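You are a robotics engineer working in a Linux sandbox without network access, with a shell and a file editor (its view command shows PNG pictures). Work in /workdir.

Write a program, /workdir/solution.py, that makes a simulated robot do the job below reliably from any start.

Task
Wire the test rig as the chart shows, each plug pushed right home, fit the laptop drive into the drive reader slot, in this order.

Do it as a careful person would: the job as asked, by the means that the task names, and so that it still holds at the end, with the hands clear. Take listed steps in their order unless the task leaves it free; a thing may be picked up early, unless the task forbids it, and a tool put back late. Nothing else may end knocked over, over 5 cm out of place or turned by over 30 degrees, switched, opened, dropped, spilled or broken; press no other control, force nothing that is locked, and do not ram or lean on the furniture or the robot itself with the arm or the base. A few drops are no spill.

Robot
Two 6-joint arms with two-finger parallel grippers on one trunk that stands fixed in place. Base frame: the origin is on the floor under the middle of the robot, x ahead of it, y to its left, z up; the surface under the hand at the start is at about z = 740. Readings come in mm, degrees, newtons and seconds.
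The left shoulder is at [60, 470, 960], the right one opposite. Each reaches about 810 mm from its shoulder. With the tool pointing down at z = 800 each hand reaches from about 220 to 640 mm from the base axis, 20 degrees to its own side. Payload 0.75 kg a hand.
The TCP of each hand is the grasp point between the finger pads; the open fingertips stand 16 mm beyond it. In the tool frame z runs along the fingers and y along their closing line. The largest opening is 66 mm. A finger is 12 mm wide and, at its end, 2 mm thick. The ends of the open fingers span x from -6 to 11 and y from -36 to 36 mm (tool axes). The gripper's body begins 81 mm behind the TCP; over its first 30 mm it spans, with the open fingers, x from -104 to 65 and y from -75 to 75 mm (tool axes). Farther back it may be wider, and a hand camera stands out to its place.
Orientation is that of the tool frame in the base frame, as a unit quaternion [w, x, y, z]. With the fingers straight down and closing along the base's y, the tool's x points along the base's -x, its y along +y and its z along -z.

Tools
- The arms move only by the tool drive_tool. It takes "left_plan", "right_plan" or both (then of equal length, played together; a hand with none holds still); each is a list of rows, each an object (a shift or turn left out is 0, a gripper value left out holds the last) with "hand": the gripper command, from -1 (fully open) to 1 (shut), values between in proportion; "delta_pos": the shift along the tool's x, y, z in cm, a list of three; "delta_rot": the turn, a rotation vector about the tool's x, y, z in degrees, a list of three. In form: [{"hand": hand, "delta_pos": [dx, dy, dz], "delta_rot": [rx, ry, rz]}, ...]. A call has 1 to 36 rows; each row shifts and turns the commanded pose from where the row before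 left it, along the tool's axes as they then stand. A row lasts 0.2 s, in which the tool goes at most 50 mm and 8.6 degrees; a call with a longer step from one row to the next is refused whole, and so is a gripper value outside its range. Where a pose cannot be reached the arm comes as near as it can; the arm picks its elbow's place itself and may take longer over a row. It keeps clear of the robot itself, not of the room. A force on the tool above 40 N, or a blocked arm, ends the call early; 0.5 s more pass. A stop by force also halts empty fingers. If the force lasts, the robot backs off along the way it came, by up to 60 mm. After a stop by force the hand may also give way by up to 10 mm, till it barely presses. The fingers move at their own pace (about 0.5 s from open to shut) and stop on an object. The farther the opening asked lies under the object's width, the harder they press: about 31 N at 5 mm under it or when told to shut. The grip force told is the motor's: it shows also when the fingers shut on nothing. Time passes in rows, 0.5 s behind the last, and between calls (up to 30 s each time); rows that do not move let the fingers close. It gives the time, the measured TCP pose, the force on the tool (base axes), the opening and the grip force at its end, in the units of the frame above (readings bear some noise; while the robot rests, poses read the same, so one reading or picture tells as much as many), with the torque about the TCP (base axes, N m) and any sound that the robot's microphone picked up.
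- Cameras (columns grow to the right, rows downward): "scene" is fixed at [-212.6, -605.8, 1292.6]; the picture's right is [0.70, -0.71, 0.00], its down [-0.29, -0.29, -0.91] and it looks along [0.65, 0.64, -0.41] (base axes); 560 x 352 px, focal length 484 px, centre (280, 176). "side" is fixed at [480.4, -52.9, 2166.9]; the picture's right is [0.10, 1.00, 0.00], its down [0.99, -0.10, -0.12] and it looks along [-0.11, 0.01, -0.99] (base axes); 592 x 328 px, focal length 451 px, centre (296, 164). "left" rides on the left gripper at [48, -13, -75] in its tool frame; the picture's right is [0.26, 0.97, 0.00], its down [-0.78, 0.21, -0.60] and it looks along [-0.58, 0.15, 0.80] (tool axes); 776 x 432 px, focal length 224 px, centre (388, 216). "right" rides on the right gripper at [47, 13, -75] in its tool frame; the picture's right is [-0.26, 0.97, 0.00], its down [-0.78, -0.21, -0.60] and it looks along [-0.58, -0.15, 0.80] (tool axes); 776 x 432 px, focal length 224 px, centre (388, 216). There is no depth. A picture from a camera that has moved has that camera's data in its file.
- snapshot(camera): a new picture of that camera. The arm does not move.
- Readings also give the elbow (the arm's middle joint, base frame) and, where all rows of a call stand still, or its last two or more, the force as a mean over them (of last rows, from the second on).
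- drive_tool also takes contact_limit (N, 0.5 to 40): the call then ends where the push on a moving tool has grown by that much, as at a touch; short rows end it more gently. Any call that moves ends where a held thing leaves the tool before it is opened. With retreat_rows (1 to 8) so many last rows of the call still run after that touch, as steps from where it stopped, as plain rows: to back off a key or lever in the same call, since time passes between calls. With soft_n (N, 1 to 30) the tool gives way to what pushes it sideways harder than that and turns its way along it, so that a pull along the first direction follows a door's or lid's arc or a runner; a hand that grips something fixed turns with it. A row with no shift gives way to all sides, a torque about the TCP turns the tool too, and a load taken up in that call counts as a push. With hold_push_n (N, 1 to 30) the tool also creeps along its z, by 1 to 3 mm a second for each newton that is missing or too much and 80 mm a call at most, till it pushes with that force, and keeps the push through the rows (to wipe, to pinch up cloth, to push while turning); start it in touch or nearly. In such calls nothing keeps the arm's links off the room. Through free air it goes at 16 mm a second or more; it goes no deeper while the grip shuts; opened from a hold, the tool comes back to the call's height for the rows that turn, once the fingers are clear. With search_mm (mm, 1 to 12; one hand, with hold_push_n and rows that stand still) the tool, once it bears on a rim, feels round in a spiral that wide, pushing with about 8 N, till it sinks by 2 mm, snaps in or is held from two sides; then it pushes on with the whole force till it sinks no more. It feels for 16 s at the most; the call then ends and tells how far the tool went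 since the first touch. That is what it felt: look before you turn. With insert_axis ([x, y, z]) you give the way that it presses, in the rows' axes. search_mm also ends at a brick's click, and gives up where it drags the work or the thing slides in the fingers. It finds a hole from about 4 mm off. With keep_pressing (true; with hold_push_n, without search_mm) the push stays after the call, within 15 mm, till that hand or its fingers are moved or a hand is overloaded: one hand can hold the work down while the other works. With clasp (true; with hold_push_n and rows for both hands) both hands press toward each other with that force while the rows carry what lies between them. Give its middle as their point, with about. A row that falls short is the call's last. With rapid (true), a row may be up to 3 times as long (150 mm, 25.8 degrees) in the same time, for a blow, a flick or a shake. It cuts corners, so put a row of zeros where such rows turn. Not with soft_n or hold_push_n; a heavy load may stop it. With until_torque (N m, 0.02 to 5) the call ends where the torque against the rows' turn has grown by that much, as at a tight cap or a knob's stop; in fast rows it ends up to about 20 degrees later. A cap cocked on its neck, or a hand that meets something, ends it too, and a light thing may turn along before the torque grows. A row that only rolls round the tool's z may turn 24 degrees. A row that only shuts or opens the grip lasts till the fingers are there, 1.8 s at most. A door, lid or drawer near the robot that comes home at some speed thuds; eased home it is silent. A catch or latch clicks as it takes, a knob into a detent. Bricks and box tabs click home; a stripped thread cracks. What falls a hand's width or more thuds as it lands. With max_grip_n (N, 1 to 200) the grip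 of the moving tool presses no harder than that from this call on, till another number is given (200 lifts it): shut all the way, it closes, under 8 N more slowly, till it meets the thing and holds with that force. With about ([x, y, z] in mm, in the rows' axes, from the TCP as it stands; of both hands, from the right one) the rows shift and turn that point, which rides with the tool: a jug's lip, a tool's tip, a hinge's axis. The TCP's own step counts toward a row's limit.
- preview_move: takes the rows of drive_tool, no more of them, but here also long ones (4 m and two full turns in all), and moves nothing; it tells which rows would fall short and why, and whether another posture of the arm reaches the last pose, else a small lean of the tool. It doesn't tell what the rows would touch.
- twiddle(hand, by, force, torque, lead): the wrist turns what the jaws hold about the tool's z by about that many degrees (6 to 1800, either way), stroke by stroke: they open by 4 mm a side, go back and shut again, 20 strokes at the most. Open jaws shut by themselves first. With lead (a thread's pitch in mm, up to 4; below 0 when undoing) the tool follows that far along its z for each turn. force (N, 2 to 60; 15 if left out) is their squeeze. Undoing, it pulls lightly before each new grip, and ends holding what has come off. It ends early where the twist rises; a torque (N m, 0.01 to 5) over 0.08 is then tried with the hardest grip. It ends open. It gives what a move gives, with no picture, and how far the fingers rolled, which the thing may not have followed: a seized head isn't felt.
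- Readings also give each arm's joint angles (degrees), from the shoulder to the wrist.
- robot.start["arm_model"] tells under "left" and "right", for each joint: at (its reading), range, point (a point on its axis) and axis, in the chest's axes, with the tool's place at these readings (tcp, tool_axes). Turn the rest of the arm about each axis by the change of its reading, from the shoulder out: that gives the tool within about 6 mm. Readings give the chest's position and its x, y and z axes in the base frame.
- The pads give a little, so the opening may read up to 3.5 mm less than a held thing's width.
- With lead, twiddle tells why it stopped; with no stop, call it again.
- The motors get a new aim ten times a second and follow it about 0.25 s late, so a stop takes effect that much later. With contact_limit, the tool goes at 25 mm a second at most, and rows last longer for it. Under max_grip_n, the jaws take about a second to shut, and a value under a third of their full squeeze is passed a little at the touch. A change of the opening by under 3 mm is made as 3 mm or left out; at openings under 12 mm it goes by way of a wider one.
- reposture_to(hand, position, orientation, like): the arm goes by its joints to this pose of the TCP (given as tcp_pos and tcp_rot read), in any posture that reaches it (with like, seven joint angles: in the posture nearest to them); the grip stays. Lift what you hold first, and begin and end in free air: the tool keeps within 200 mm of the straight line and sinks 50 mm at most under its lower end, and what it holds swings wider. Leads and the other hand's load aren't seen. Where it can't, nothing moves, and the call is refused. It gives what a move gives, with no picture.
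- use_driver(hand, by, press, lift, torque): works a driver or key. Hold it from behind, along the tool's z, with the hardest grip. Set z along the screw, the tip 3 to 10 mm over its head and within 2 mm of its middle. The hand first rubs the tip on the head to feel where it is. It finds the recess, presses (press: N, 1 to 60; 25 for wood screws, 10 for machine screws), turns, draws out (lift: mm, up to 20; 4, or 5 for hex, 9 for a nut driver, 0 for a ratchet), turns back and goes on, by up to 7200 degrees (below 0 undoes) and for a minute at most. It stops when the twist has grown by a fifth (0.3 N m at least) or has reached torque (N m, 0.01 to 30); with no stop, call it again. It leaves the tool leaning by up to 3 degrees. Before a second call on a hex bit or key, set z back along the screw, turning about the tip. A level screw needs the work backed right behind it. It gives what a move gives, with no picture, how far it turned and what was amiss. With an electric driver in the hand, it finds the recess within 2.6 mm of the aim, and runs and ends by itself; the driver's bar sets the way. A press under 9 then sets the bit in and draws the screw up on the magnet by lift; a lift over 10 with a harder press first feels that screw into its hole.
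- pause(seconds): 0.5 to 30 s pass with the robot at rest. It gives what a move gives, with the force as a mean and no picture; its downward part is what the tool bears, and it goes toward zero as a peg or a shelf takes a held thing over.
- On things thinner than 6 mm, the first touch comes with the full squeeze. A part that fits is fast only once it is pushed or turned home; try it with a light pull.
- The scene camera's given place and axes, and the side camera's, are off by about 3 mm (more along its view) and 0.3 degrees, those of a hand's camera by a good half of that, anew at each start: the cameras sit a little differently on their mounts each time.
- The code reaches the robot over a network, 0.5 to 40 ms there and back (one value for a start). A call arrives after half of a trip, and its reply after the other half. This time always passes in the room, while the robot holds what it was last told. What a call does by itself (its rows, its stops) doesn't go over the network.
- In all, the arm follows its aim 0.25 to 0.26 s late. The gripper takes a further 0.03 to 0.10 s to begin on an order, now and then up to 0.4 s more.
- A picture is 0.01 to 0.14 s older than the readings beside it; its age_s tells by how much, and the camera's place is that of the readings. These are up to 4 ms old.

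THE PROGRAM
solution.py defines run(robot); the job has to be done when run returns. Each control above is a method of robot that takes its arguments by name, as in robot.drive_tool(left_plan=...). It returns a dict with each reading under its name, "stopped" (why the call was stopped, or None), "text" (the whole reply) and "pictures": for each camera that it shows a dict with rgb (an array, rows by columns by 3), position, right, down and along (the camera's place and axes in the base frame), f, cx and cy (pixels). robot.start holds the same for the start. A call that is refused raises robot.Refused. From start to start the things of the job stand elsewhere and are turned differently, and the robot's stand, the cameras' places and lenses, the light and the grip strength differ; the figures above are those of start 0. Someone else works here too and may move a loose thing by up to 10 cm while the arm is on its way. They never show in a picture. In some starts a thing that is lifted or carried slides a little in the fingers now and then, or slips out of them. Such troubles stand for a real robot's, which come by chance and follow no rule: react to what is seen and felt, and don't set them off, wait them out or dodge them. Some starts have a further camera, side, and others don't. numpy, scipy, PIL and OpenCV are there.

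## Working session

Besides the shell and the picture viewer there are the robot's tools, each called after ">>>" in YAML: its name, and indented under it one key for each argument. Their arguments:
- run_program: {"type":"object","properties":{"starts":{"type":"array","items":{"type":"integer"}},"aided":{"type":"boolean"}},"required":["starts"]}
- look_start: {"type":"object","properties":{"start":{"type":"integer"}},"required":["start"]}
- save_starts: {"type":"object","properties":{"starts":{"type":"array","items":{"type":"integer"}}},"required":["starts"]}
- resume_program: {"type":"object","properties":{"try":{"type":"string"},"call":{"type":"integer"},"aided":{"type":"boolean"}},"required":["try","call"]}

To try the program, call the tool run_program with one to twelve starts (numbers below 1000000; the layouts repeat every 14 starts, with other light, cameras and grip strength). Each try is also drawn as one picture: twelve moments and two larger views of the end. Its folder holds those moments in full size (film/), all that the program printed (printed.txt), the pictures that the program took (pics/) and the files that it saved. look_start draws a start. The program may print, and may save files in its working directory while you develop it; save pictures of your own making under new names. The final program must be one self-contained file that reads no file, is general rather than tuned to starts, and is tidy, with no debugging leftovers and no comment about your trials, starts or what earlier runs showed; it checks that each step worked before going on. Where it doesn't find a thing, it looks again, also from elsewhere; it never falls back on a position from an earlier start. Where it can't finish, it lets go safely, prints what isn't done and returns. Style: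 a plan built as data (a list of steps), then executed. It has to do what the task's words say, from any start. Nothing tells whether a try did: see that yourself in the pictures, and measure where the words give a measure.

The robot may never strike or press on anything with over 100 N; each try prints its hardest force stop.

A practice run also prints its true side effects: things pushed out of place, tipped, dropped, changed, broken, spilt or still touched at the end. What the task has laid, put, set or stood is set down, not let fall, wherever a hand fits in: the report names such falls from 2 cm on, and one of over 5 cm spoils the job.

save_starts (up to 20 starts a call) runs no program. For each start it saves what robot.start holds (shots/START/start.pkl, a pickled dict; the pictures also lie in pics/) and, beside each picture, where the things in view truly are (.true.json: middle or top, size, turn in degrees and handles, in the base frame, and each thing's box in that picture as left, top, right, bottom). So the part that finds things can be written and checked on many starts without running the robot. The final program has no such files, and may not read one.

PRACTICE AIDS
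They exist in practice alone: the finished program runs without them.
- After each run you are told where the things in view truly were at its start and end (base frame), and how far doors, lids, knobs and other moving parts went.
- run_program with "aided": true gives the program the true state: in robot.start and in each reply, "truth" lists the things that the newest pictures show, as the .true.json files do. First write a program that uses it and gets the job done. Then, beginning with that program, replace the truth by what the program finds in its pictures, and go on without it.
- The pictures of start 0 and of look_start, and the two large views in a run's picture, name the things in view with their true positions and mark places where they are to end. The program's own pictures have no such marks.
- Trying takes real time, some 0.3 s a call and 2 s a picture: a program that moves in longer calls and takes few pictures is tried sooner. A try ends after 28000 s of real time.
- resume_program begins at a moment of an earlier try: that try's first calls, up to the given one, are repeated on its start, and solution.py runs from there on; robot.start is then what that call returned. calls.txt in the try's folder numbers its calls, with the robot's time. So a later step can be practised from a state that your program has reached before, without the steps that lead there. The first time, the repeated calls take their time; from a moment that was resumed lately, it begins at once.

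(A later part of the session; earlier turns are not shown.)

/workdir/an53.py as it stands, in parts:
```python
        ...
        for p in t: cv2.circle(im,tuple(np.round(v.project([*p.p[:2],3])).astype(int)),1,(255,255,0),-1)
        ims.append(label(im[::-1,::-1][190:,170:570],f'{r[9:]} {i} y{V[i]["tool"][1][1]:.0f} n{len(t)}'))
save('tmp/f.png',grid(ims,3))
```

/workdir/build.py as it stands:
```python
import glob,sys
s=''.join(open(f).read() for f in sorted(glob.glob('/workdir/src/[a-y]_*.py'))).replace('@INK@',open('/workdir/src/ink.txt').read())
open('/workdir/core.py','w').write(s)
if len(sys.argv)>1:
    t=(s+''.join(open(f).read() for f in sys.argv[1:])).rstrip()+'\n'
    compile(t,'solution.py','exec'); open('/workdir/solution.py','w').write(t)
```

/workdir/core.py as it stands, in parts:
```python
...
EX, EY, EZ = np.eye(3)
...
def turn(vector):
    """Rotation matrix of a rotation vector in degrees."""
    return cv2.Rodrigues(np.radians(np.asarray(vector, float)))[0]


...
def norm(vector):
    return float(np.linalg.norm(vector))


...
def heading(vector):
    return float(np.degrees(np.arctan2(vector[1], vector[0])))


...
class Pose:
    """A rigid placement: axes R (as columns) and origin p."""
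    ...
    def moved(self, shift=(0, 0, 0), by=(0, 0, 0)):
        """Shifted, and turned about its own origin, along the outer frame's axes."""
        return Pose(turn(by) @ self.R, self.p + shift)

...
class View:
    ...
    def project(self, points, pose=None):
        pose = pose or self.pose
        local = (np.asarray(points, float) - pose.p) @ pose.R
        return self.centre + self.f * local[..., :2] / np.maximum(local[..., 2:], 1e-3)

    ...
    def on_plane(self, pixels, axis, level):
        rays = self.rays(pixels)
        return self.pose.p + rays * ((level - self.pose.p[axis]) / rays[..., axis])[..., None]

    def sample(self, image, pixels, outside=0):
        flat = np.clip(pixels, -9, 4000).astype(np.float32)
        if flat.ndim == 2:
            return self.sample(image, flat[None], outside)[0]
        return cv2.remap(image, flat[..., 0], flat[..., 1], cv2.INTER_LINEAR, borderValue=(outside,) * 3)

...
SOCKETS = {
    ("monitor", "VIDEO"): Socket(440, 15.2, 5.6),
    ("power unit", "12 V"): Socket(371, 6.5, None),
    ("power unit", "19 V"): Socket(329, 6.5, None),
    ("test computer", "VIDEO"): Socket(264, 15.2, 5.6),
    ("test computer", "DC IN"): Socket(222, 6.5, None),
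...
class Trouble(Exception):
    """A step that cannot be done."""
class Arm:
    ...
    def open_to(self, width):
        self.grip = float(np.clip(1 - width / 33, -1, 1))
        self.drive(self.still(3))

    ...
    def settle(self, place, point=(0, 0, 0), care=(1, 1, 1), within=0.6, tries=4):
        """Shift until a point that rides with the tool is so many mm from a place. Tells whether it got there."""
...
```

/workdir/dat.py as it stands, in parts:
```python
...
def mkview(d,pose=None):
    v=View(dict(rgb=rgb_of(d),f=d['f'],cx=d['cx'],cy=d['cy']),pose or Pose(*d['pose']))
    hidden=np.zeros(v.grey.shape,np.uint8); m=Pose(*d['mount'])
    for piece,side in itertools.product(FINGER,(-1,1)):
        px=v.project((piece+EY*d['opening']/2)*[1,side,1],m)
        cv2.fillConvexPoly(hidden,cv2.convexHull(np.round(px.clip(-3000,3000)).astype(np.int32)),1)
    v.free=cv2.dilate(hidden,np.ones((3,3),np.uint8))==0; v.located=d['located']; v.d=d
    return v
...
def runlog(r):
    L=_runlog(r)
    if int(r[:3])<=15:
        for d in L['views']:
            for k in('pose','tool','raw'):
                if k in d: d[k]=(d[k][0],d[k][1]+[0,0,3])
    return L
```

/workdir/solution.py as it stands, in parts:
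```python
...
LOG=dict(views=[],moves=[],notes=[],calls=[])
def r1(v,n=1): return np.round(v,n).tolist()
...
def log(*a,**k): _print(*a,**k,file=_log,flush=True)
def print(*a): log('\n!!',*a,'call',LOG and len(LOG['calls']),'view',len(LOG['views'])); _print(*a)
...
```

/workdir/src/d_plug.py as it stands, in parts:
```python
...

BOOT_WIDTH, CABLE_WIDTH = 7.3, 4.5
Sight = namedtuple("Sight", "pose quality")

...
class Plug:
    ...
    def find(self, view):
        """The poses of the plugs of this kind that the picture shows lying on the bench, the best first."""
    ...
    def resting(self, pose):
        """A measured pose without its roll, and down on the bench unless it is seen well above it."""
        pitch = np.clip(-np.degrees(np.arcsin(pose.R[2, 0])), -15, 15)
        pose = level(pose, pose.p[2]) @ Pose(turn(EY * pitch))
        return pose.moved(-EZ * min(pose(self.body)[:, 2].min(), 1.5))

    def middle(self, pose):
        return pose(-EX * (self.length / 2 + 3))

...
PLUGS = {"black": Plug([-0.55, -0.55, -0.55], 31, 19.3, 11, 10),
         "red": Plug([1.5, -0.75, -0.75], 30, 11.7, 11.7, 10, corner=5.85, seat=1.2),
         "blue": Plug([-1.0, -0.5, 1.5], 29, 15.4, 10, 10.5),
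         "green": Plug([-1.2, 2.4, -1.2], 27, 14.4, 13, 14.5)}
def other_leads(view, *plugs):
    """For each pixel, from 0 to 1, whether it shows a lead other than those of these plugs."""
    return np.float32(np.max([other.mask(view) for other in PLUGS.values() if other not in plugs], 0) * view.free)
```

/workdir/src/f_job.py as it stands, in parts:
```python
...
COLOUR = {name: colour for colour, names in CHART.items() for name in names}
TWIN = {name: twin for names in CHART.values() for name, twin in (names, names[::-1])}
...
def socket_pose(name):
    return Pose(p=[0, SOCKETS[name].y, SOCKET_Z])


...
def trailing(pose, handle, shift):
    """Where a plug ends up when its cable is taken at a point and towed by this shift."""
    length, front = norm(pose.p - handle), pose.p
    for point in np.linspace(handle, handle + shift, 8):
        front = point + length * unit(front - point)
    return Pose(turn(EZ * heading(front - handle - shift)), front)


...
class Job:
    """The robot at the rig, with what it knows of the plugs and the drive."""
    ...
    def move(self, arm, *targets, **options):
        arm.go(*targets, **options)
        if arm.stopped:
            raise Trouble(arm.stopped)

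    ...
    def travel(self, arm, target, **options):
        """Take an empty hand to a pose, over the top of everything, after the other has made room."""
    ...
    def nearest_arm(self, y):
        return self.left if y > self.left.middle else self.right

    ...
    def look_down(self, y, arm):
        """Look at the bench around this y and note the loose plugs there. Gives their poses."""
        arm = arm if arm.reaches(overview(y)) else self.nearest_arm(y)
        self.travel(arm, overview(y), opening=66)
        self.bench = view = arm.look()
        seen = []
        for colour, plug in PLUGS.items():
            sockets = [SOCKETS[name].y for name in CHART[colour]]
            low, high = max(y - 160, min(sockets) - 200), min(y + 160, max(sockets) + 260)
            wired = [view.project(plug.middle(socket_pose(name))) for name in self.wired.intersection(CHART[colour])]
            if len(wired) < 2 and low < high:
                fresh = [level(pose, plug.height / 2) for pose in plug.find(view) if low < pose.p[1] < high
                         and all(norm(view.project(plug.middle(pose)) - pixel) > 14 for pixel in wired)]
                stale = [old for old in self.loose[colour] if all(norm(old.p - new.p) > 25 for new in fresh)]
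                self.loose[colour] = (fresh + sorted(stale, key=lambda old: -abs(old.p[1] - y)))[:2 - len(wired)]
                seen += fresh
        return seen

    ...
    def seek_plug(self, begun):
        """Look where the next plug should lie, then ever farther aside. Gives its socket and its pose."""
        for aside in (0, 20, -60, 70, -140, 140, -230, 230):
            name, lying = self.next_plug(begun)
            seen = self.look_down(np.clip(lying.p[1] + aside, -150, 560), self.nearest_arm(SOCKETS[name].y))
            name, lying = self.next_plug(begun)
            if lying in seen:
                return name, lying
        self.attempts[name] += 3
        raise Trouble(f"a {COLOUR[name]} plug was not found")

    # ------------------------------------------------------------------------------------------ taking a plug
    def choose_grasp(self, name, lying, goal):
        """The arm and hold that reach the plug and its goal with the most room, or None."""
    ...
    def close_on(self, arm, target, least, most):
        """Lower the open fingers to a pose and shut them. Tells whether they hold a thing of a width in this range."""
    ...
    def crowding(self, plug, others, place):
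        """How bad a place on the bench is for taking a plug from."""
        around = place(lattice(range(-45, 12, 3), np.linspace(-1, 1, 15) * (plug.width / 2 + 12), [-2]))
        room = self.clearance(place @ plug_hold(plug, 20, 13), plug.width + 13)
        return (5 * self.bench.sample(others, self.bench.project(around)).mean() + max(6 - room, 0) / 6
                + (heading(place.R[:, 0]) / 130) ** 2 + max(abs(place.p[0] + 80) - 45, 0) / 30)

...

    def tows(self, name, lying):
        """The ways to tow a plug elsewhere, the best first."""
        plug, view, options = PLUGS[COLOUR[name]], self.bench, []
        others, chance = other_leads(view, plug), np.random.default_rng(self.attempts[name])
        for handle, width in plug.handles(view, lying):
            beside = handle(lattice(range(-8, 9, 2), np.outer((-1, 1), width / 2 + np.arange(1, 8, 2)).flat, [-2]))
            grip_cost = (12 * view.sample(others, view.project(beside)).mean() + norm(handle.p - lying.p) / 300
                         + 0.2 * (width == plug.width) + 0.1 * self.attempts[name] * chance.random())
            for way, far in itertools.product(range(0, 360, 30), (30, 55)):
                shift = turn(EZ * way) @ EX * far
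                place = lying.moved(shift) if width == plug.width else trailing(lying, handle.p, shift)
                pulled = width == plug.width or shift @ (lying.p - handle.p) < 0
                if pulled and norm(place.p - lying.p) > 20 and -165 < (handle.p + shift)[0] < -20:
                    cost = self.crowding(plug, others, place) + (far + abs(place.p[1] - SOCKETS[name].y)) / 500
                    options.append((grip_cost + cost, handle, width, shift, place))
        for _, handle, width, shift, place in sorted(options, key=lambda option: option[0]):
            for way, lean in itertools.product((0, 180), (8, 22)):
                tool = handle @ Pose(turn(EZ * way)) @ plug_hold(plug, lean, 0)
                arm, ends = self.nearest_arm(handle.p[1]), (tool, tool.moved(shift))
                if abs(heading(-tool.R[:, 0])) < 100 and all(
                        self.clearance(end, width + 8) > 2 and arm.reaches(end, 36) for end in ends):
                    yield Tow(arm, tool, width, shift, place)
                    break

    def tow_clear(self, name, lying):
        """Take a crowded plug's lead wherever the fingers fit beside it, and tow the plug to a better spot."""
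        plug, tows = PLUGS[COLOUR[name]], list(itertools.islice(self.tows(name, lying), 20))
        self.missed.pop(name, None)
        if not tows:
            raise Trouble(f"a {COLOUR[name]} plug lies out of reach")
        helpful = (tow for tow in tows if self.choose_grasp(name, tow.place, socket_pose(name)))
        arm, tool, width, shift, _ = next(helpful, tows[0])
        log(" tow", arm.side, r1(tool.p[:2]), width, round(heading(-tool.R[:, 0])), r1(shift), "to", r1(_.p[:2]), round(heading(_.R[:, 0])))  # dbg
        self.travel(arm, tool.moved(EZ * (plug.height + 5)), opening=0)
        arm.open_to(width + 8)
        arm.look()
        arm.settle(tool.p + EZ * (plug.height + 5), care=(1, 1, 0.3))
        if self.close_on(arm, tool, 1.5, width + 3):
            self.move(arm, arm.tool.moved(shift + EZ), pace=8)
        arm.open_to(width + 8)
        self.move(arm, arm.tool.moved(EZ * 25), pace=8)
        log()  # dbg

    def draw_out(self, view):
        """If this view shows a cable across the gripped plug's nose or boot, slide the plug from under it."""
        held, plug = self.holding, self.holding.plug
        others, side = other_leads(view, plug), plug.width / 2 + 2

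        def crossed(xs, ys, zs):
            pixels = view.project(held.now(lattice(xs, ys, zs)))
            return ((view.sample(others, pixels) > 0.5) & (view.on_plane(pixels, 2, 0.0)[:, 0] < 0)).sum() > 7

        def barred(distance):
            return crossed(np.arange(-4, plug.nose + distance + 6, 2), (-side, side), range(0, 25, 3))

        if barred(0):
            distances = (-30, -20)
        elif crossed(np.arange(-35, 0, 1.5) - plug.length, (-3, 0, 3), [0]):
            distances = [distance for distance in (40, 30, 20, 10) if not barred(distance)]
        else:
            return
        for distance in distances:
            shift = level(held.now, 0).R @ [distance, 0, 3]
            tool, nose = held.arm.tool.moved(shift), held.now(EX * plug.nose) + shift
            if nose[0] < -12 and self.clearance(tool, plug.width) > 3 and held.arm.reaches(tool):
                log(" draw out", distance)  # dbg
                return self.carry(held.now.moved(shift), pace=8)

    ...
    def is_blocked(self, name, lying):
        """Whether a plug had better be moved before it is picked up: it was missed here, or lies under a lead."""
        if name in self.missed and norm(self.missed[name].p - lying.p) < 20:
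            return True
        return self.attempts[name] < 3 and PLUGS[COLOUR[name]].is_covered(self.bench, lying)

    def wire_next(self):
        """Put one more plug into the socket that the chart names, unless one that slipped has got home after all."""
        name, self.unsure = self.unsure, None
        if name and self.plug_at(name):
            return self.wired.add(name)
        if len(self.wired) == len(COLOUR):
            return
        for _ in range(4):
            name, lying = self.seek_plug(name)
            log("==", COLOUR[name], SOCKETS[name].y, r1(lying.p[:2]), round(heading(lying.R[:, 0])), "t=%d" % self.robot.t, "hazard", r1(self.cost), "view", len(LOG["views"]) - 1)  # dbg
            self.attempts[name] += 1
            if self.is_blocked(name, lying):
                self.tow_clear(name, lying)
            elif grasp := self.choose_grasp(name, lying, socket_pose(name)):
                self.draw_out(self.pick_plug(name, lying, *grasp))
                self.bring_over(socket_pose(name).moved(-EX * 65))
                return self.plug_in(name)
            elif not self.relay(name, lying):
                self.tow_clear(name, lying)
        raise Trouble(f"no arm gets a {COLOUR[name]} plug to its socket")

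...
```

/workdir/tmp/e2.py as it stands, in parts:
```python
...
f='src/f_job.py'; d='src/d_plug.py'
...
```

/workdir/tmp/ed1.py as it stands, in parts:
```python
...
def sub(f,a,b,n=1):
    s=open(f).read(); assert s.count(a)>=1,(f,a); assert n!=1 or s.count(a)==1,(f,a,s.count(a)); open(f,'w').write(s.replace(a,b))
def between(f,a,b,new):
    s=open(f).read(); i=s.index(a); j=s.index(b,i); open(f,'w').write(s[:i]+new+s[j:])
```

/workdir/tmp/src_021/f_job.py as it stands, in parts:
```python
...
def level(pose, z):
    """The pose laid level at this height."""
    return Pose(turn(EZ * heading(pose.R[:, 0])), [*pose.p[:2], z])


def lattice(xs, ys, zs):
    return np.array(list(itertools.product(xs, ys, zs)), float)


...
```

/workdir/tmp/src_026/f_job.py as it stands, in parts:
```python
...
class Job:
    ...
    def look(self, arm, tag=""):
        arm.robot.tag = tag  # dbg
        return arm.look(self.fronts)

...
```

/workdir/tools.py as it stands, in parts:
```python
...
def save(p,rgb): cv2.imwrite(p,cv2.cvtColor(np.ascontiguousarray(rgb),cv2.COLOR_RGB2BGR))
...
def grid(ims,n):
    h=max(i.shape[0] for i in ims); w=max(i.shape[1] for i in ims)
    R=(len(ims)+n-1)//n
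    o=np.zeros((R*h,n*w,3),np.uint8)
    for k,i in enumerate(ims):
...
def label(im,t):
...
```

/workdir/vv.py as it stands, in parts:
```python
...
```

View /workdir/tmp/f.png

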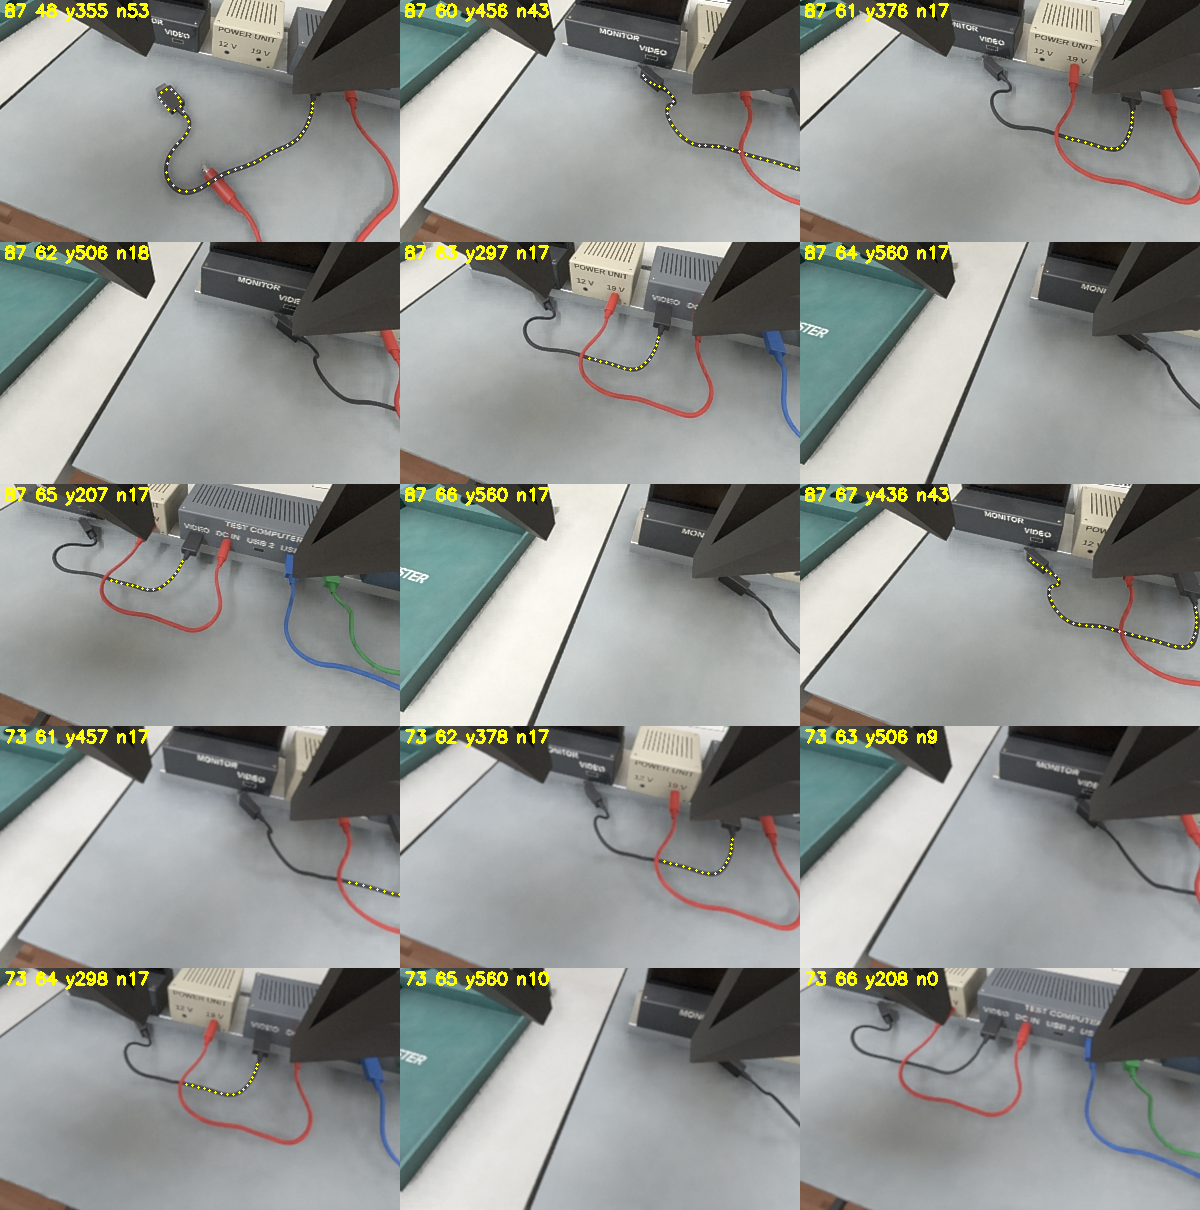

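```bash
cd /workdir && cat > tmp/edh.py <<'EOF'
exec(open('tmp/ed1.py').read())
D,F='src/d_plug.py','src/f_job.py'
between(D,'    def handles(self, view, pose):','    def resting(','''    def follow(self, view, pose):
        """Level poses, 7 mm apart, along the cable behind this plug as far as it shows, as if it lay on the bench."""
        boot = view.on_plane(view.project(pose([[-self.length, 0, 0], [-self.length - 10, 0, -2]])), 2, 3.0)
        here = Pose(turn(EZ * heading(boot[0] - boot[1])), [*boot[1, :2], self.height / 2])
        mask, trail, gap = self.mask(view) * view.free, [], 0

        def share(way, xs, ys):
            return view.sample(mask, view.project(way(lattice(xs, ys, [3 - self.height / 2])))).mean()

        while len(trail) < 50 and gap < 4 and here.p[0] < 0:
            ways = [here @ Pose(turn(EZ * angle)) for angle in sorted(range(-42, 43, 6), key=abs)]
            shares = [share(way, range(-12, -2, 2), (-1, 0, 1)) for way in ways]
            gap = 0 if max(shares) > 0.3 else gap + 1
            here = (here if gap else ways[np.argmax(shares)]) @ Pose(p=-EX * 7)
            trail.append(here)
            if len(trail) > 20 and share(here, range(-10, 1, 2), range(-6, 7, 2)) > 0.65:  # the other plug's body
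                break
        return trail[:len(trail) - gap]

    def handles(self, view, pose):
        """Where the lead can be gripped, from this plug's body back along its cable: level poses and widths."""
        return [*((pose @ Pose(p=-EX * depth), self.width) for depth in (5, 14, 23)),
                (pose @ Pose(p=-EX * (self.length + 9)), BOOT_WIDTH),
                *((place, CABLE_WIDTH) for place in self.follow(view, pose)[:10])]

''')
EOF
python tmp/edh.py && python build.py && cat > an54.py <<'EOF'
from dat import *
import sys
ims=[]
for a in sys.argv[1:]:
    r,c,y,ids=a.split(':'); V=runlog(r)['views']; plug=PLUGS[c]
    for i in map(int,ids.split(',')):
        v=mkview(V[i]); st=Pose(p=[0,float(y),38]) if y else level(plug.find(v)[0],plug.height/2); t=plug.follow(v,st)
        im=np.ascontiguousarray((255*(v.rgb/255)**.75).astype('u1'))
        for p in t: cv2.circle(im,tuple(np.round(v.project([*p.p[:2],3])).astype(int)),1,(255,255,0),-1)
        ims.append(label(im[::-1,::-1][190:,200:600],f'{r[9:]} {i} y{V[i]["tool"][1][1]:.0f} n{len(t)}'))
save('tmp/f.png',grid(ims,3))
EOF
python an54.py 028_start87:black:264:48,60,61,63,65,67 028_start73:black:264:61,62,64 028_start87:black::7 028_start87:blue::10 028_start87:green::11 028_start87:green:96:25 028_start87:red:222:54 028_start87:blue:0:25
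```

```text
(no output)
```

View /workdir/tmp/f.png

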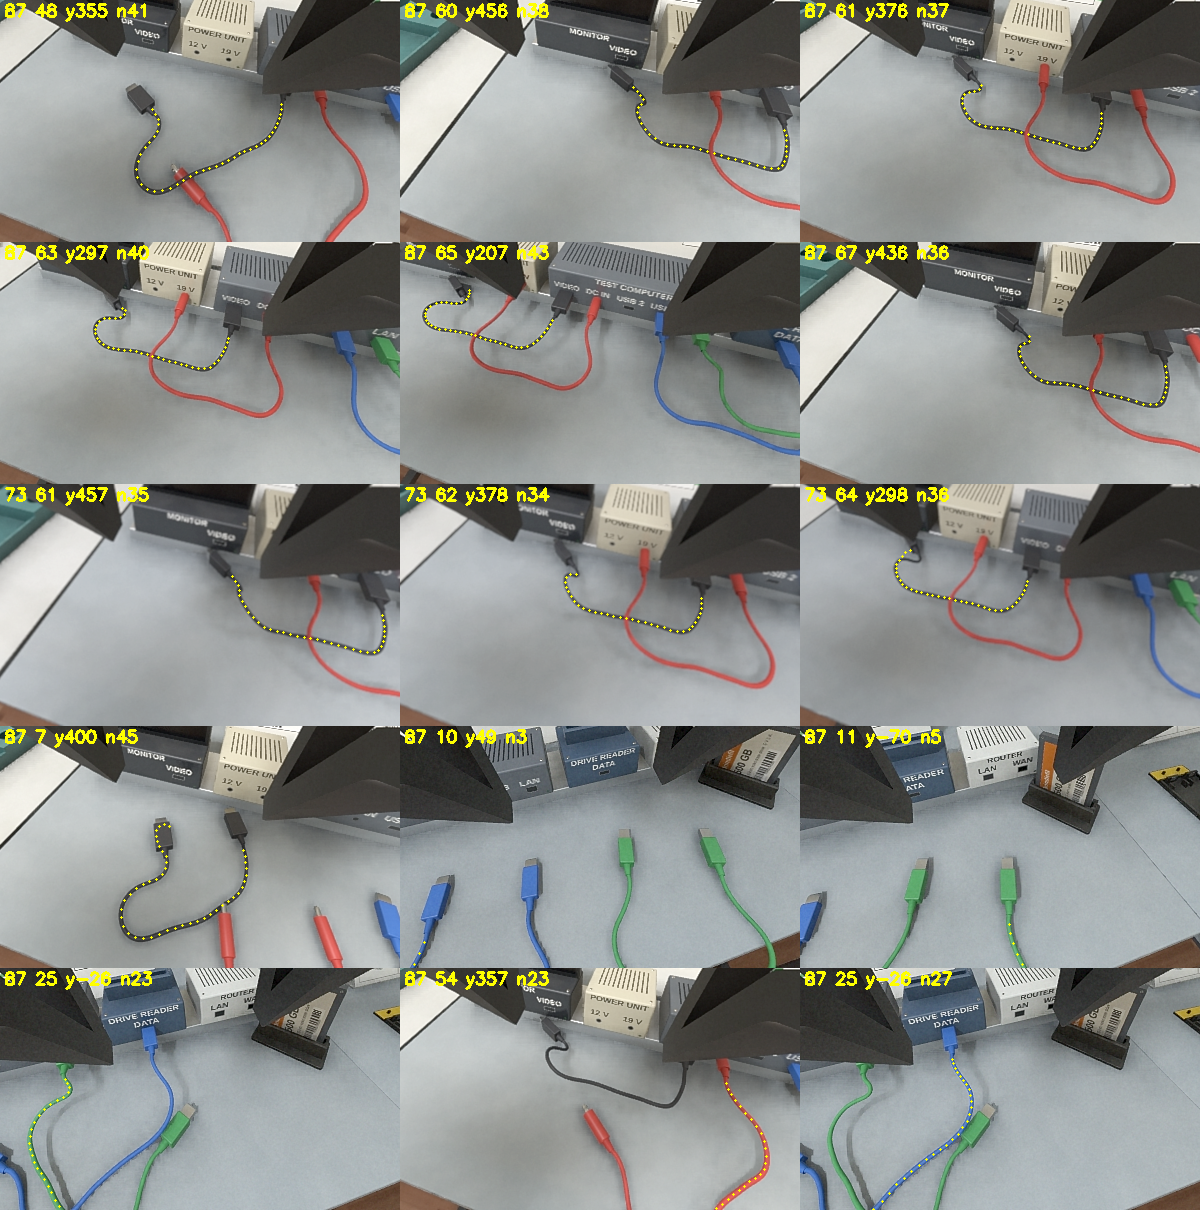

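```bash
cd /workdir && cat > tmp/edi.py <<'EOF'
exec(open('tmp/ed1.py').read())
D,F='src/d_plug.py','src/f_job.py'
sub(D,'BOOT_WIDTH, CABLE_WIDTH = 7.3, 4.5\n','BOOT_WIDTH, CABLE_WIDTH, CABLE_LENGTH = 7.3, 4.5, 250.0\n')
sub(F,'''                fresh = [level(pose, plug.height / 2) for pose in plug.find(view) if low < pose.p[1] < high
                         and all(norm(view.project(plug.middle(pose)) - pixel) > 14 for pixel in wired)]
''','''                fresh = [level(pose, plug.height / 2) for pose in plug.find(view)
                         if pose.p[0] < 0 and low < pose.p[1] < high
                         and all(norm(view.project(plug.middle(pose)) - pixel) > 14 for pixel in wired)]
''')
sub(F,'''Gives its socket and its pose."""''','''Gives its socket, and its pose or None."""''')
sub(F,'''        self.attempts[name] += 3
        raise Trouble(f"a {COLOUR[name]} plug was not found")
''','''        return name, None
''')
between(F,'    def tows(self, name, lying):','        for _, handle, width, shift, place in sorted(','''    def tows(self, name, lying, handles):
        """The ways to tow a plug elsewhere by one of these handles, the best first."""
        plug, view, options = PLUGS[COLOUR[name]], self.bench, []
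        others, chance = other_leads(view, plug), np.random.default_rng(self.attempts[name])
        anchor = socket_pose(TWIN[name])(-EX * (plug.length + 10))
        for handle, width in handles:
            beside = handle(lattice(range(-8, 9, 2), np.outer((-1, 1), width / 2 + np.arange(1, 8, 2)).flat, [-2]))
            grip_cost = norm(handle.p - lying.p) / 300 + 0.2 * (width == plug.width)
            grip_cost += 0.1 * self.attempts[name] * chance.random()
            slack = CABLE_LENGTH + 25 - norm(handle.p - lying.p) if TWIN[name] in self.wired else np.inf
            for way, far in itertools.product(range(0, 360, 30), (30, 55)):
                shift = turn(EZ * way) @ EX * far
                place = lying.moved(shift) if width == plug.width else trailing(lying, handle.p, shift)
                end, pulled = handle.p + shift, width == plug.width or shift @ (lying.p - handle.p) < 0
                if pulled and norm(place.p - lying.p) > 20 and -165 < end[0] < -20 and norm(end - anchor) < slack:
                    met = view.sample(others, view.project(np.linspace(beside, beside + shift, 8))).mean(1)
                    cost = self.crowding(plug, others, place) + (far + abs(place.p[1] - SOCKETS[name].y)) / 500
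                    options.append((grip_cost + 6 * met[0] + 10 * met.max() + cost, handle, width, shift, place))
''')
between(F,'    def tow_clear(self, name, lying):','    def draw_out(','''    def tow(self, plug, arm, tool, width, shift, place):
        """Grip a lead as a Tow says and drag it over the bench."""
        log(" tow", arm.side, r1(tool.p[:2]), width, round(heading(-tool.R[:, 0])), r1(shift), "to", r1(place.p[:2]), round(heading(place.R[:, 0])))  # dbg
        self.travel(arm, tool.moved(EZ * (plug.height + 5)), opening=0)
        arm.open_to(width + 8)
        arm.look()
        arm.settle(tool.p + EZ * (plug.height + 5), care=(1, 1, 0.3))
        if self.close_on(arm, tool, 1.5, width + 3):
            self.move(arm, arm.tool.moved(shift + EZ), pace=8)
        arm.open_to(width + 8)
        self.move(arm, arm.tool.moved(EZ * 25), pace=8)
        log()  # dbg

    def tow_clear(self, name, lying):
        """Take a crowded plug's lead wherever the fingers fit beside it, and tow the plug to a better spot."""
        plug = PLUGS[COLOUR[name]]
        tows = list(itertools.islice(self.tows(name, lying, plug.handles(self.bench, lying)), 20))
        self.missed.pop(name, None)
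        if not tows:
            return self.fetch_lost(name)
        helpful = (tow for tow in tows if self.choose_grasp(name, tow.place, socket_pose(name)))
        self.tow(plug, next(helpful, tows[0]))

    def fetch_lost(self, name):
        """Follow a lead from its wired plug to an end that is hidden or out of reach, and tow that into the open."""
        plug, twin = PLUGS[COLOUR[name]], socket_pose(TWIN[name])
        for share in (0.5, 0.9, 0.1, -0.4) if TWIN[name] in self.wired else ():
            y = twin.p[1] + share * (SOCKETS[name].y - twin.p[1])
            self.look_down(y, self.nearest_arm(y))
            trail = plug.follow(self.bench, twin)
            log(" trail", len(trail), r1(trail[-1].p) if trail else "", "view", len(LOG["views"]) - 1)  # dbg
            if len(trail) > 28:
                lying = trail[-1] @ Pose(turn(EZ * 180), -EX * plug.length)
                if tow := next(self.tows(name, lying, [(handle, CABLE_WIDTH) for handle in trail[-14:-2]]), None):
                    return self.tow(plug, tow)
        self.attempts[name] += 2
        raise Trouble(f"a {COLOUR[name]} plug was not found within reach")

''')
sub(F,'''    def tow(self, plug, arm, tool, width, shift, place):
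        """Grip a lead as a Tow says and drag it over the bench."""
        log(" tow", arm.side, r1(tool.p[:2]), width, round(heading(-tool.R[:, 0])), r1(shift), "to", r1(place.p[:2]), round(heading(place.R[:, 0])))  # dbg
''','''    def tow(self, plug, way):
        """Grip a plug's lead and drag it over the bench."""
        arm, tool, width, shift, _ = way
        log(" tow", arm.side, r1(tool.p[:2]), width, round(heading(-tool.R[:, 0])), r1(shift), "to", r1(_.p[:2]), round(heading(_.R[:, 0])))  # dbg
''')
sub(F,'''r1(lying.p[:2]), round(heading(lying.R[:, 0])), "t=%d"''','''lying and (r1(lying.p[:2]), round(heading(lying.R[:, 0]))), "t=%d"''')
sub(F,'''            if self.is_blocked(name, lying):
''','''            if not lying:
                self.fetch_lost(name)
            elif self.is_blocked(name, lying):
''')
EOF
python tmp/edi.py && python build.py && cat > an55.py <<'EOF'
from dat import *
import sys,re,time
core.log=lambda *a,**k:None; core.r1=lambda v,n=1:np.round(v,n).tolist()
class R:
    def __init__(s,L): s.start=L['start']
def job_at(r,i,wired):
    L=runlog(r); j=Job(R(L)); V=L['views']
    for arm in (j.left,j.right):
        st=[d for d in V[:i+1] if d['side']==arm.side and 'state' in d][-1]; arm.state=st['state']
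    j.bench=mkview(V[i]); j.wired={n for n in COLOUR if SOCKETS[n].y in wired}; return j
NAME={SOCKETS[n].y:n for n in COLOUR}
ims=[]
for r,i,y,near,wired,lost in [('028_start87',48,329,(-130,357),(96,0,-96,138,222,264),0),('028_start73',48,329,(-130,357),(96,0,-96,138,222,264),0),('028_start87',18,0,(-82,109),(96,),0),
      ('026_start41',18,0,(-81,109),(96,),0),('026_start60',18,96,(-53,-23),(0,),0),('028_start101',60,440,(-8,440),(96,0,-96,138,222,264,329),0),
      ('028_start87',61,440,None,(96,0,-96,138,222,264,329),1),('028_start73',62,440,None,(96,0,-96,138,222,264,329),1),('028_start73',61,440,None,(96,0,-96,138,222,264,329),1)]:
    j=job_at(r,i,wired); name=NAME[y]; plug=PLUGS[COLOUR[name]]; v=j.bench; j.attempts[name]=2
    t0=time.time()
    if lost:
        trail=plug.follow(v,socket_pose(TWIN[name])); lying=trail[-1]@Pose(turn(EZ*180),-EX*plug.length); H=[(h,CABLE_WIDTH) for h in trail[-14:-2]]
    else:
        lying=level(min(plug.find(v),key=lambda p:norm(p.p[:2]-near)),plug.height/2); H=plug.handles(v,lying)
    T=list(itertools.islice(j.tows(name,lying,H),20))
    t=T[0] if lost else next((t for t in T if j.choose_grasp(name,t.place,socket_pose(name))),T[0])
    print(r,i,lying.p,t.tool.p,t.width,t.shift,t.place.p,round(heading(t.place.R[:,0])),'%.1fs'%(time.time()-t0))
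    im=np.ascontiguousarray((255*(v.rgb/255)**.75).astype('u1')); P=lambda p:tuple(np.round(v.project(p)).astype(int))
    tip=t.tool([3.8,0,15.6]); cv2.arrowedLine(im,P(tip),P(tip+t.shift),(255,255,0),1); cv2.line(im,P(t.place.p),P(t.place(-EX*30)),(255,0,255),2); cv2.line(im,P(lying.p),P(lying(-EX*30)),(0,255,255),1)
    ims.append(label(im[::-1,::-1][190:,200:600],f'{r[9:]} {i}'))
save('tmp/f.png',grid(ims,3))
EOF
python an55.py
```

```text
028_start87 48 [-129.82  357.35    5.85] [-147.88  324.58   17.86] 7.3 [-15.   -25.98   0.  ] [-144.47  331.17    5.85] 61 0.4s
028_start73 48 [-129.58  358.24    5.85] [-139.73  339.39   17.86] 11.7 [ -0. -55.   0.] [-129.58  303.24    5.85] 62 0.4s
028_start87 18 [-82.   109.31   5.  ] [-118.29  112.23   17.86] 7.3 [-25.98  15.     0.  ] [-109.69  115.71    5.  ] -18 0.4s
026_start41 18 [-80.9 108.8   5. ] [-113.7   124.6    17.86] 7.3 [-30.   0.   0.] [-108.01  117.19    5.  ] -12 0.4s
026_start60 18 [-53.48 -22.84   6.5 ] [-100.34    6.99   17.86] 4.5 [ 0. 55.  0.] [-77.7   11.19   6.5 ] -65 0.4s
028_start101 60 [ -8.08 440.48   5.5 ] [-30.96 409.63  17.86] 7.3 [-47.63  27.5    0.  ] [-39.59 433.92   5.5 ] -3 0.4s
028_start87 61 [  5.32 401.02   5.5 ] [-38.35 411.27  18.92] 4.5 [-55.   0.   0.] [-48.98 406.6    5.5 ] -3 0.2s
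028_start73 62 [-28.46 377.78   5.5 ] [-65.04 405.81  17.86] 4.5 [-30.   0.   0.] [-52.51 389.21   5.5 ] -19 0.2s
028_start73 61 [  2.92 433.95   5.5 ] [-34.   404.82  18.92] 4.5 [-47.63  27.5    0.  ] [-34.53 428.6    5.5 ] -5 0.2s
```

View /workdir/tmp/f.png

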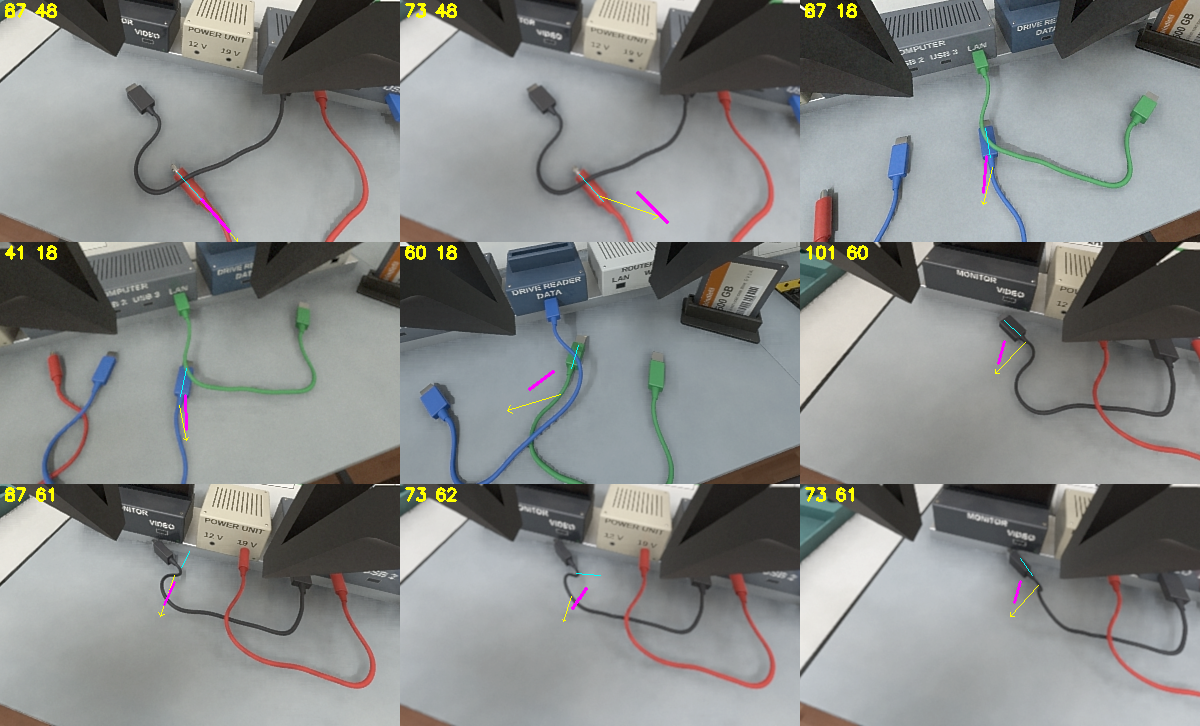

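```bash
cd /workdir && cat src/t_resume.txt; python - <<'EOF'
from tools import *
for r in ('028_start87','028_start73'):
    V=runlog(r)['views']; print([(i,d['call'],d['tag']) for i,d in enumerate(V) if 57<i<63])
EOF
sed -n '314,320p' runs/028_start87/calls.txt; sed -n '306,312p' runs/028_start73/calls.txt
```

```text
_plan=make_plan
def make_plan(job):
    def pre():
        job.wired={n for n in sorted(COLOUR,key=lambda n:-SOCKETS[n].y) if job.plug_at(n)}
        log('prewired',sorted(SOCKETS[n].y for n in job.wired))
    p=_plan(job); return p[:1]+[Step('pre',pre,1,True)]+p[1:]
[(58, 305, 'check_hold'), (59, 319, 'down'), (60, 321, 'down'), (61, 323, 'down'), (62, 325, 'down')]
[(58, 293, 'check_hold'), (59, 296, 'check_hold'), (60, 311, 'down'), (61, 313, 'down'), (62, 315, 'down')]
314 495.2 s drive_tool
315 497.9 s drive_tool
316 500.1 s drive_tool
317 502.6 s drive_tool
318 505.5 s drive_tool
319 505.5 s snapshot
320 507.4 s drive_tool
306 491.9 s drive_tool
307 494.6 s drive_tool
308 496.3 s drive_tool
309 498.9 s drive_tool
310 501.8 s drive_tool
311 501.8 s snapshot
312 503.7 s drive_tool
```

```bash
cd /workdir && python build.py src/y_dbg.txt src/t_resume.txt && python -c "import solution; print('ok')"
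```

```text
ok
```

>>> resume_program:
  try: "028_start87"
  call: 318

```text
start 87: the program ran to its end; ended at 872 s after 214 calls; force stops 2, the hardest at 40 N; side effects: none; picture: runs/029_start87/film.png
truly, at the start (base frame, mm): black video lead middle [378.0, 200.0, 743.0]; black plug middle [430.0, 243.0, 745.0], turned -64.0 degrees; black plug middle [471.0, 160.0, 745.0], turned -64.0 degrees; red power lead middle [295.0, 96.0, 741.0]; red plug middle [357.0, 158.0, 746.0], turned -76.0 degrees; red plug middle [379.0, 70.0, 746.0], turned -76.0 degrees; blue usb lead middle [331.0, -32.0, 743.0]; blue plug middle [409.0, 7.0, 745.0], turned -95.0 degrees; blue plug middle [402.0, -85.0, 745.0], turned -95.0 degrees; green network lead middle [319.0, -212.0, 743.0]; green plug middle [405.0, -189.0, 746.0], turned -106.0 degrees; green plug middle [380.0, -278.0, 746.0], turned -106.0 degrees; laptop drive middle [455.0, -375.0, 795.0], turned -140.0 degrees; drive reader slot top [541.0, -195.0, 811.0], turned -90.0 degrees; drive holder middle [455.0, -375.0, 753.0], turned -140.0 degrees; battery shell middle [346.0, -545.0, 747.0], turned -2.0 degrees
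truly, at the end (base frame, mm): black video lead middle [418.0, 166.0, 768.0]; black plug middle [482.0, 245.0, 779.0], turned -90.0 degrees; black plug middle [482.0, 69.0, 778.0], turned -90.0 degrees; red power lead middle [409.0, 80.0, 771.0]; red plug middle [484.0, 134.0, 778.0], turned -90.0 degrees; red plug middle [484.0, 27.0, 778.0], turned -90.0 degrees; blue usb lead middle [414.0, -128.0, 765.0]; blue plug middle [484.0, -57.0, 778.0], turned -90.0 degrees; blue plug middle [483.0, -195.0, 778.0], turned -90.0 degrees; green network lead middle [422.0, -198.0, 767.0]; green plug middle [486.0, -100.0, 778.0], turned -87.0 degrees; green plug middle [487.0, -291.0, 778.0], turned -90.0 degrees; laptop drive middle [541.0, -196.0, 861.0], turned -91.0 degrees; drive reader slot top [541.0, -195.0, 811.0], turned -90.0 degrees; drive holder middle [454.0, -375.0, 753.0], turned -140.0 degrees; battery shell middle [346.0, -545.0, 747.0], turned -2.0 degrees
```

```bash
cd /workdir && grep -n "trail\|tow\|==" runs/029_start87/log.txt | cut -c1-160; python build.py src/y_dbg.txt && python -c "import solution; print('ok')"
```

```text
16:== black 440 None t=614 hazard [0.0, 0.0] view 30
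17: trail 40 [-12.5, 419.6, 5.5] view 31
18: tow left [-38.8, 418.6] 4.5 -40 [-47.6, 27.5, 0.0] to [-35.1, 440.5] -7
20:== black 440 None t=669 hazard [0.0, 0.0] view 40
21: trail 37 [-31.6, 403.1, 5.5] view 41
22: tow left [-42.3, 414.0] 4.5 -63 [-55.0, 0.0, 0.0] to [-53.3, 405.3] -9
24:== black 440 ([-7.0, 441.4], 55) t=698 hazard [0.0, 0.0] view 43
26: tow left [-33.1, 403.2] 4.5 60 [-47.6, 27.5, 0.0] to [-33.9, 432.9] 4
28:== black 440 ([-59.0, 467.3], 67) t=727 hazard [0.0, 0.0] view 45
ok
```

```bash
cd /workdir && sed -n 16,32p runs/029_start87/log.txt | cut -c1-200; python vv.py 4 1.15 029_start87:31,32,41,42,43,44,45,46
```

```text
== black 440 None t=614 hazard [0.0, 0.0] view 30
 trail 40 [-12.5, 419.6, 5.5] view 31
 tow left [-38.8, 418.6] 4.5 -40 [-47.6, 27.5, 0.0] to [-35.1, 440.5] -7
 down [0.4, -0.4, 0.3, 0.2, 0.8, 0.2] grip 0.0
== black 440 None t=669 hazard [0.0, 0.0] view 40
 trail 37 [-31.6, 403.1, 5.5] view 41
 tow left [-42.3, 414.0] 4.5 -63 [-55.0, 0.0, 0.0] to [-53.3, 405.3] -9
 down [-1.3, 0.0, 0.2, 0.2, 0.3, -0.2] grip 0.0
== black 440 ([-7.0, 441.4], 55) t=698 hazard [0.0, 0.0] view 43
 grasp left cost -0.1 [-16.1, 0.0, 13.5] 25 48
 tow left [-33.1, 403.2] 4.5 60 [-47.6, 27.5, 0.0] to [-33.9, 432.9] 4
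 down [-0.0, -1.1, -0.2, 0.7, 0.9, 0.3] grip 2.2
== black 440 ([-59.0, 467.3], 67) t=727 hazard [0.0, 0.0] view 45
 grasp left cost -0.1 [-16.1, 0.0, 13.5] 25 48
 above [-1.1, -1.3, 0.8, -0.2, 1.7, 0.3] 1.00
 near [0.2, -0.9, -0.3, 1.1, -0.8, 0.5] 0.92
 down [-0.5, -0.1, 0.1, 0.4, -0.1, -0.2] grip 18.9
```

View /workdir/tmp/f.png

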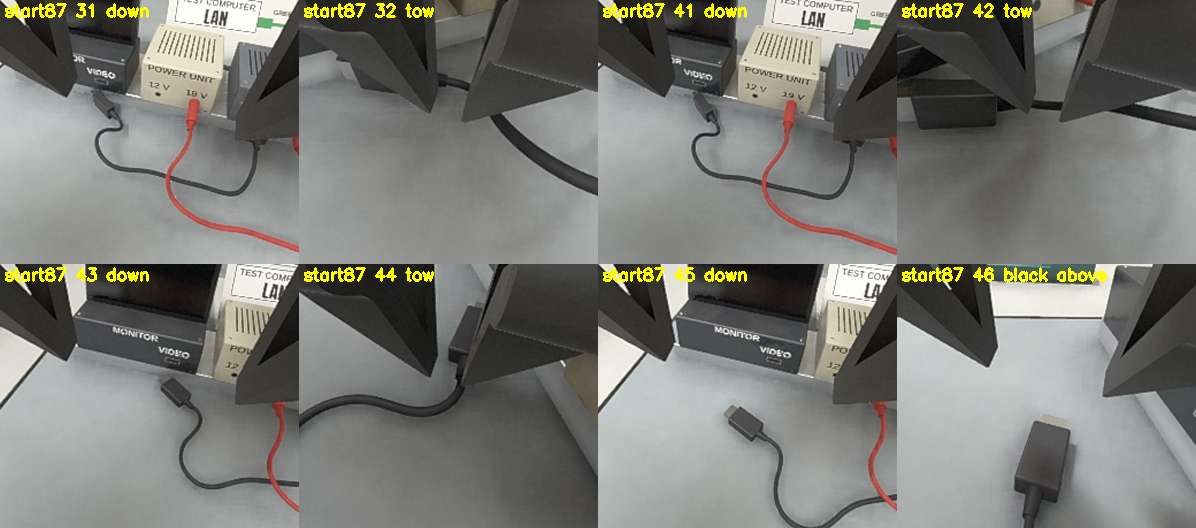

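```bash
cd /workdir && cat > tmp/edj.py <<'EOF'
exec(open('tmp/ed1.py').read())
D,F='src/d_plug.py','src/f_job.py'
sub(F,'''                if tow := next(self.tows(name, lying, [(handle, CABLE_WIDTH) for handle in trail[-14:-2]]), None):
                    return self.tow(plug, tow)
''','''                handles = [(handle, 3 * CABLE_WIDTH) for handle in trail[-16:-7]]  # wide, as the cable may be arched
                if tow := next((tow for tow in self.tows(name, lying, handles) if norm(tow.shift) > 40), None):
                    return self.tow(plug, tow)
''')
sub(F,"np.outer((-1, 1), width / 2 + np.arange(1, 8, 2)).flat, [-2]))","np.linspace(-1, 1, 11) * (width / 2 + 7), [-2]))")
EOF
python tmp/edj.py && python build.py src/y_dbg.txt src/t_resume.txt && python -c "import solution; print('ok')" && sed -i 's/H=\[(h,CABLE_WIDTH) for h in trail\[-14:-2\]\]/H=[(h,13.5) for h in trail[-16:-7]]/; s/t=T\[0\] if lost/t=[t for t in T if norm(t.shift)>40][0] if lost/' an55.py && python an55.py
```

```text
ok
028_start87 48 [-129.82  357.35    5.85] [-147.88  324.58   17.86] 7.3 [-15.   -25.98   0.  ] [-144.47  331.17    5.85] 61 0.3s
028_start73 48 [-129.58  358.24    5.85] [-139.73  339.39   17.86] 11.7 [ -0. -55.   0.] [-129.58  303.24    5.85] 62 0.3s
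028_start87 18 [-82.   109.31   5.  ] [-118.29  112.23   17.86] 7.3 [-25.98  15.     0.  ] [-109.69  115.71    5.  ] -18 0.3s
026_start41 18 [-80.9 108.8   5. ] [-113.7   124.6    17.86] 7.3 [-30.   0.   0.] [-108.01  117.19    5.  ] -12 0.4s
026_start60 18 [-53.48 -22.84   6.5 ] [-100.34    6.99   17.86] 4.5 [ 0. 55.  0.] [-77.7   11.19   6.5 ] -65 0.4s
028_start101 60 [ -8.08 440.48   5.5 ] [-30.96 409.63  17.86] 7.3 [-47.63  27.5    0.  ] [-39.59 433.92   5.5 ] -3 0.4s
028_start87 61 [  5.32 401.02   5.5 ] [-68.36 410.98  17.86] 13.5 [-55.   0.   0.] [-49.29 405.39   5.5 ] -3 0.2s
028_start73 62 [-28.46 377.78   5.5 ] [-73.54 394.68  17.86] 13.5 [-55.   0.   0.] [-81.24 387.71   5.5 ] -7 0.2s
028_start73 61 [  2.92 433.95   5.5 ] [-66.83 387.5   17.86] 13.5 [-55.   0.   0.] [-42.   413.58   5.5 ] 19 0.2s
```

>>> resume_program:
  try: "028_start87"
  call: 318

```text
start 87: the program ran to its end; ended at 812 s after 179 calls; force stops 0; side effects: none; picture: runs/030_start87/film.png
truly, at the start (base frame, mm): black video lead middle [378.0, 200.0, 743.0]; black plug middle [430.0, 243.0, 745.0], turned -64.0 degrees; black plug middle [471.0, 160.0, 745.0], turned -64.0 degrees; red power lead middle [295.0, 96.0, 741.0]; red plug middle [357.0, 158.0, 746.0], turned -76.0 degrees; red plug middle [379.0, 70.0, 746.0], turned -76.0 degrees; blue usb lead middle [331.0, -32.0, 743.0]; blue plug middle [409.0, 7.0, 745.0], turned -95.0 degrees; blue plug middle [402.0, -85.0, 745.0], turned -95.0 degrees; green network lead middle [319.0, -212.0, 743.0]; green plug middle [405.0, -189.0, 746.0], turned -106.0 degrees; green plug middle [380.0, -278.0, 746.0], turned -106.0 degrees; laptop drive middle [455.0, -375.0, 795.0], turned -140.0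 degrees; drive reader slot top [541.0, -195.0, 811.0], turned -90.0 degrees; drive holder middle [455.0, -375.0, 753.0], turned -140.0 degrees; battery shell middle [346.0, -545.0, 747.0], turned -2.0 degrees
truly, at the end (base frame, mm): black video lead middle [420.0, 167.0, 765.0]; black plug middle [482.0, 245.0, 778.0], turned -90.0 degrees; black plug middle [482.0, 69.0, 778.0], turned -90.0 degrees; red power lead middle [409.0, 80.0, 771.0]; red plug middle [484.0, 134.0, 778.0], turned -90.0 degrees; red plug middle [484.0, 27.0, 778.0], turned -90.0 degrees; blue usb lead middle [414.0, -128.0, 765.0]; blue plug middle [484.0, -57.0, 778.0], turned -90.0 degrees; blue plug middle [483.0, -195.0, 778.0], turned -90.0 degrees; green network lead middle [422.0, -198.0, 767.0]; green plug middle [486.0, -100.0, 778.0], turned -87.0 degrees; green plug middle [487.0, -291.0, 778.0], turned -90.0 degrees; laptop drive middle [542.0, -196.0, 861.0], turned -91.0 degrees; drive reader slot top [541.0, -195.0, 811.0], turned -90.0 degrees; drive holder middle [454.0, -375.0, 753.0], turned -140.0 degrees; battery shell middle [346.0, -545.0, 747.0], turned -2.0 degrees
```

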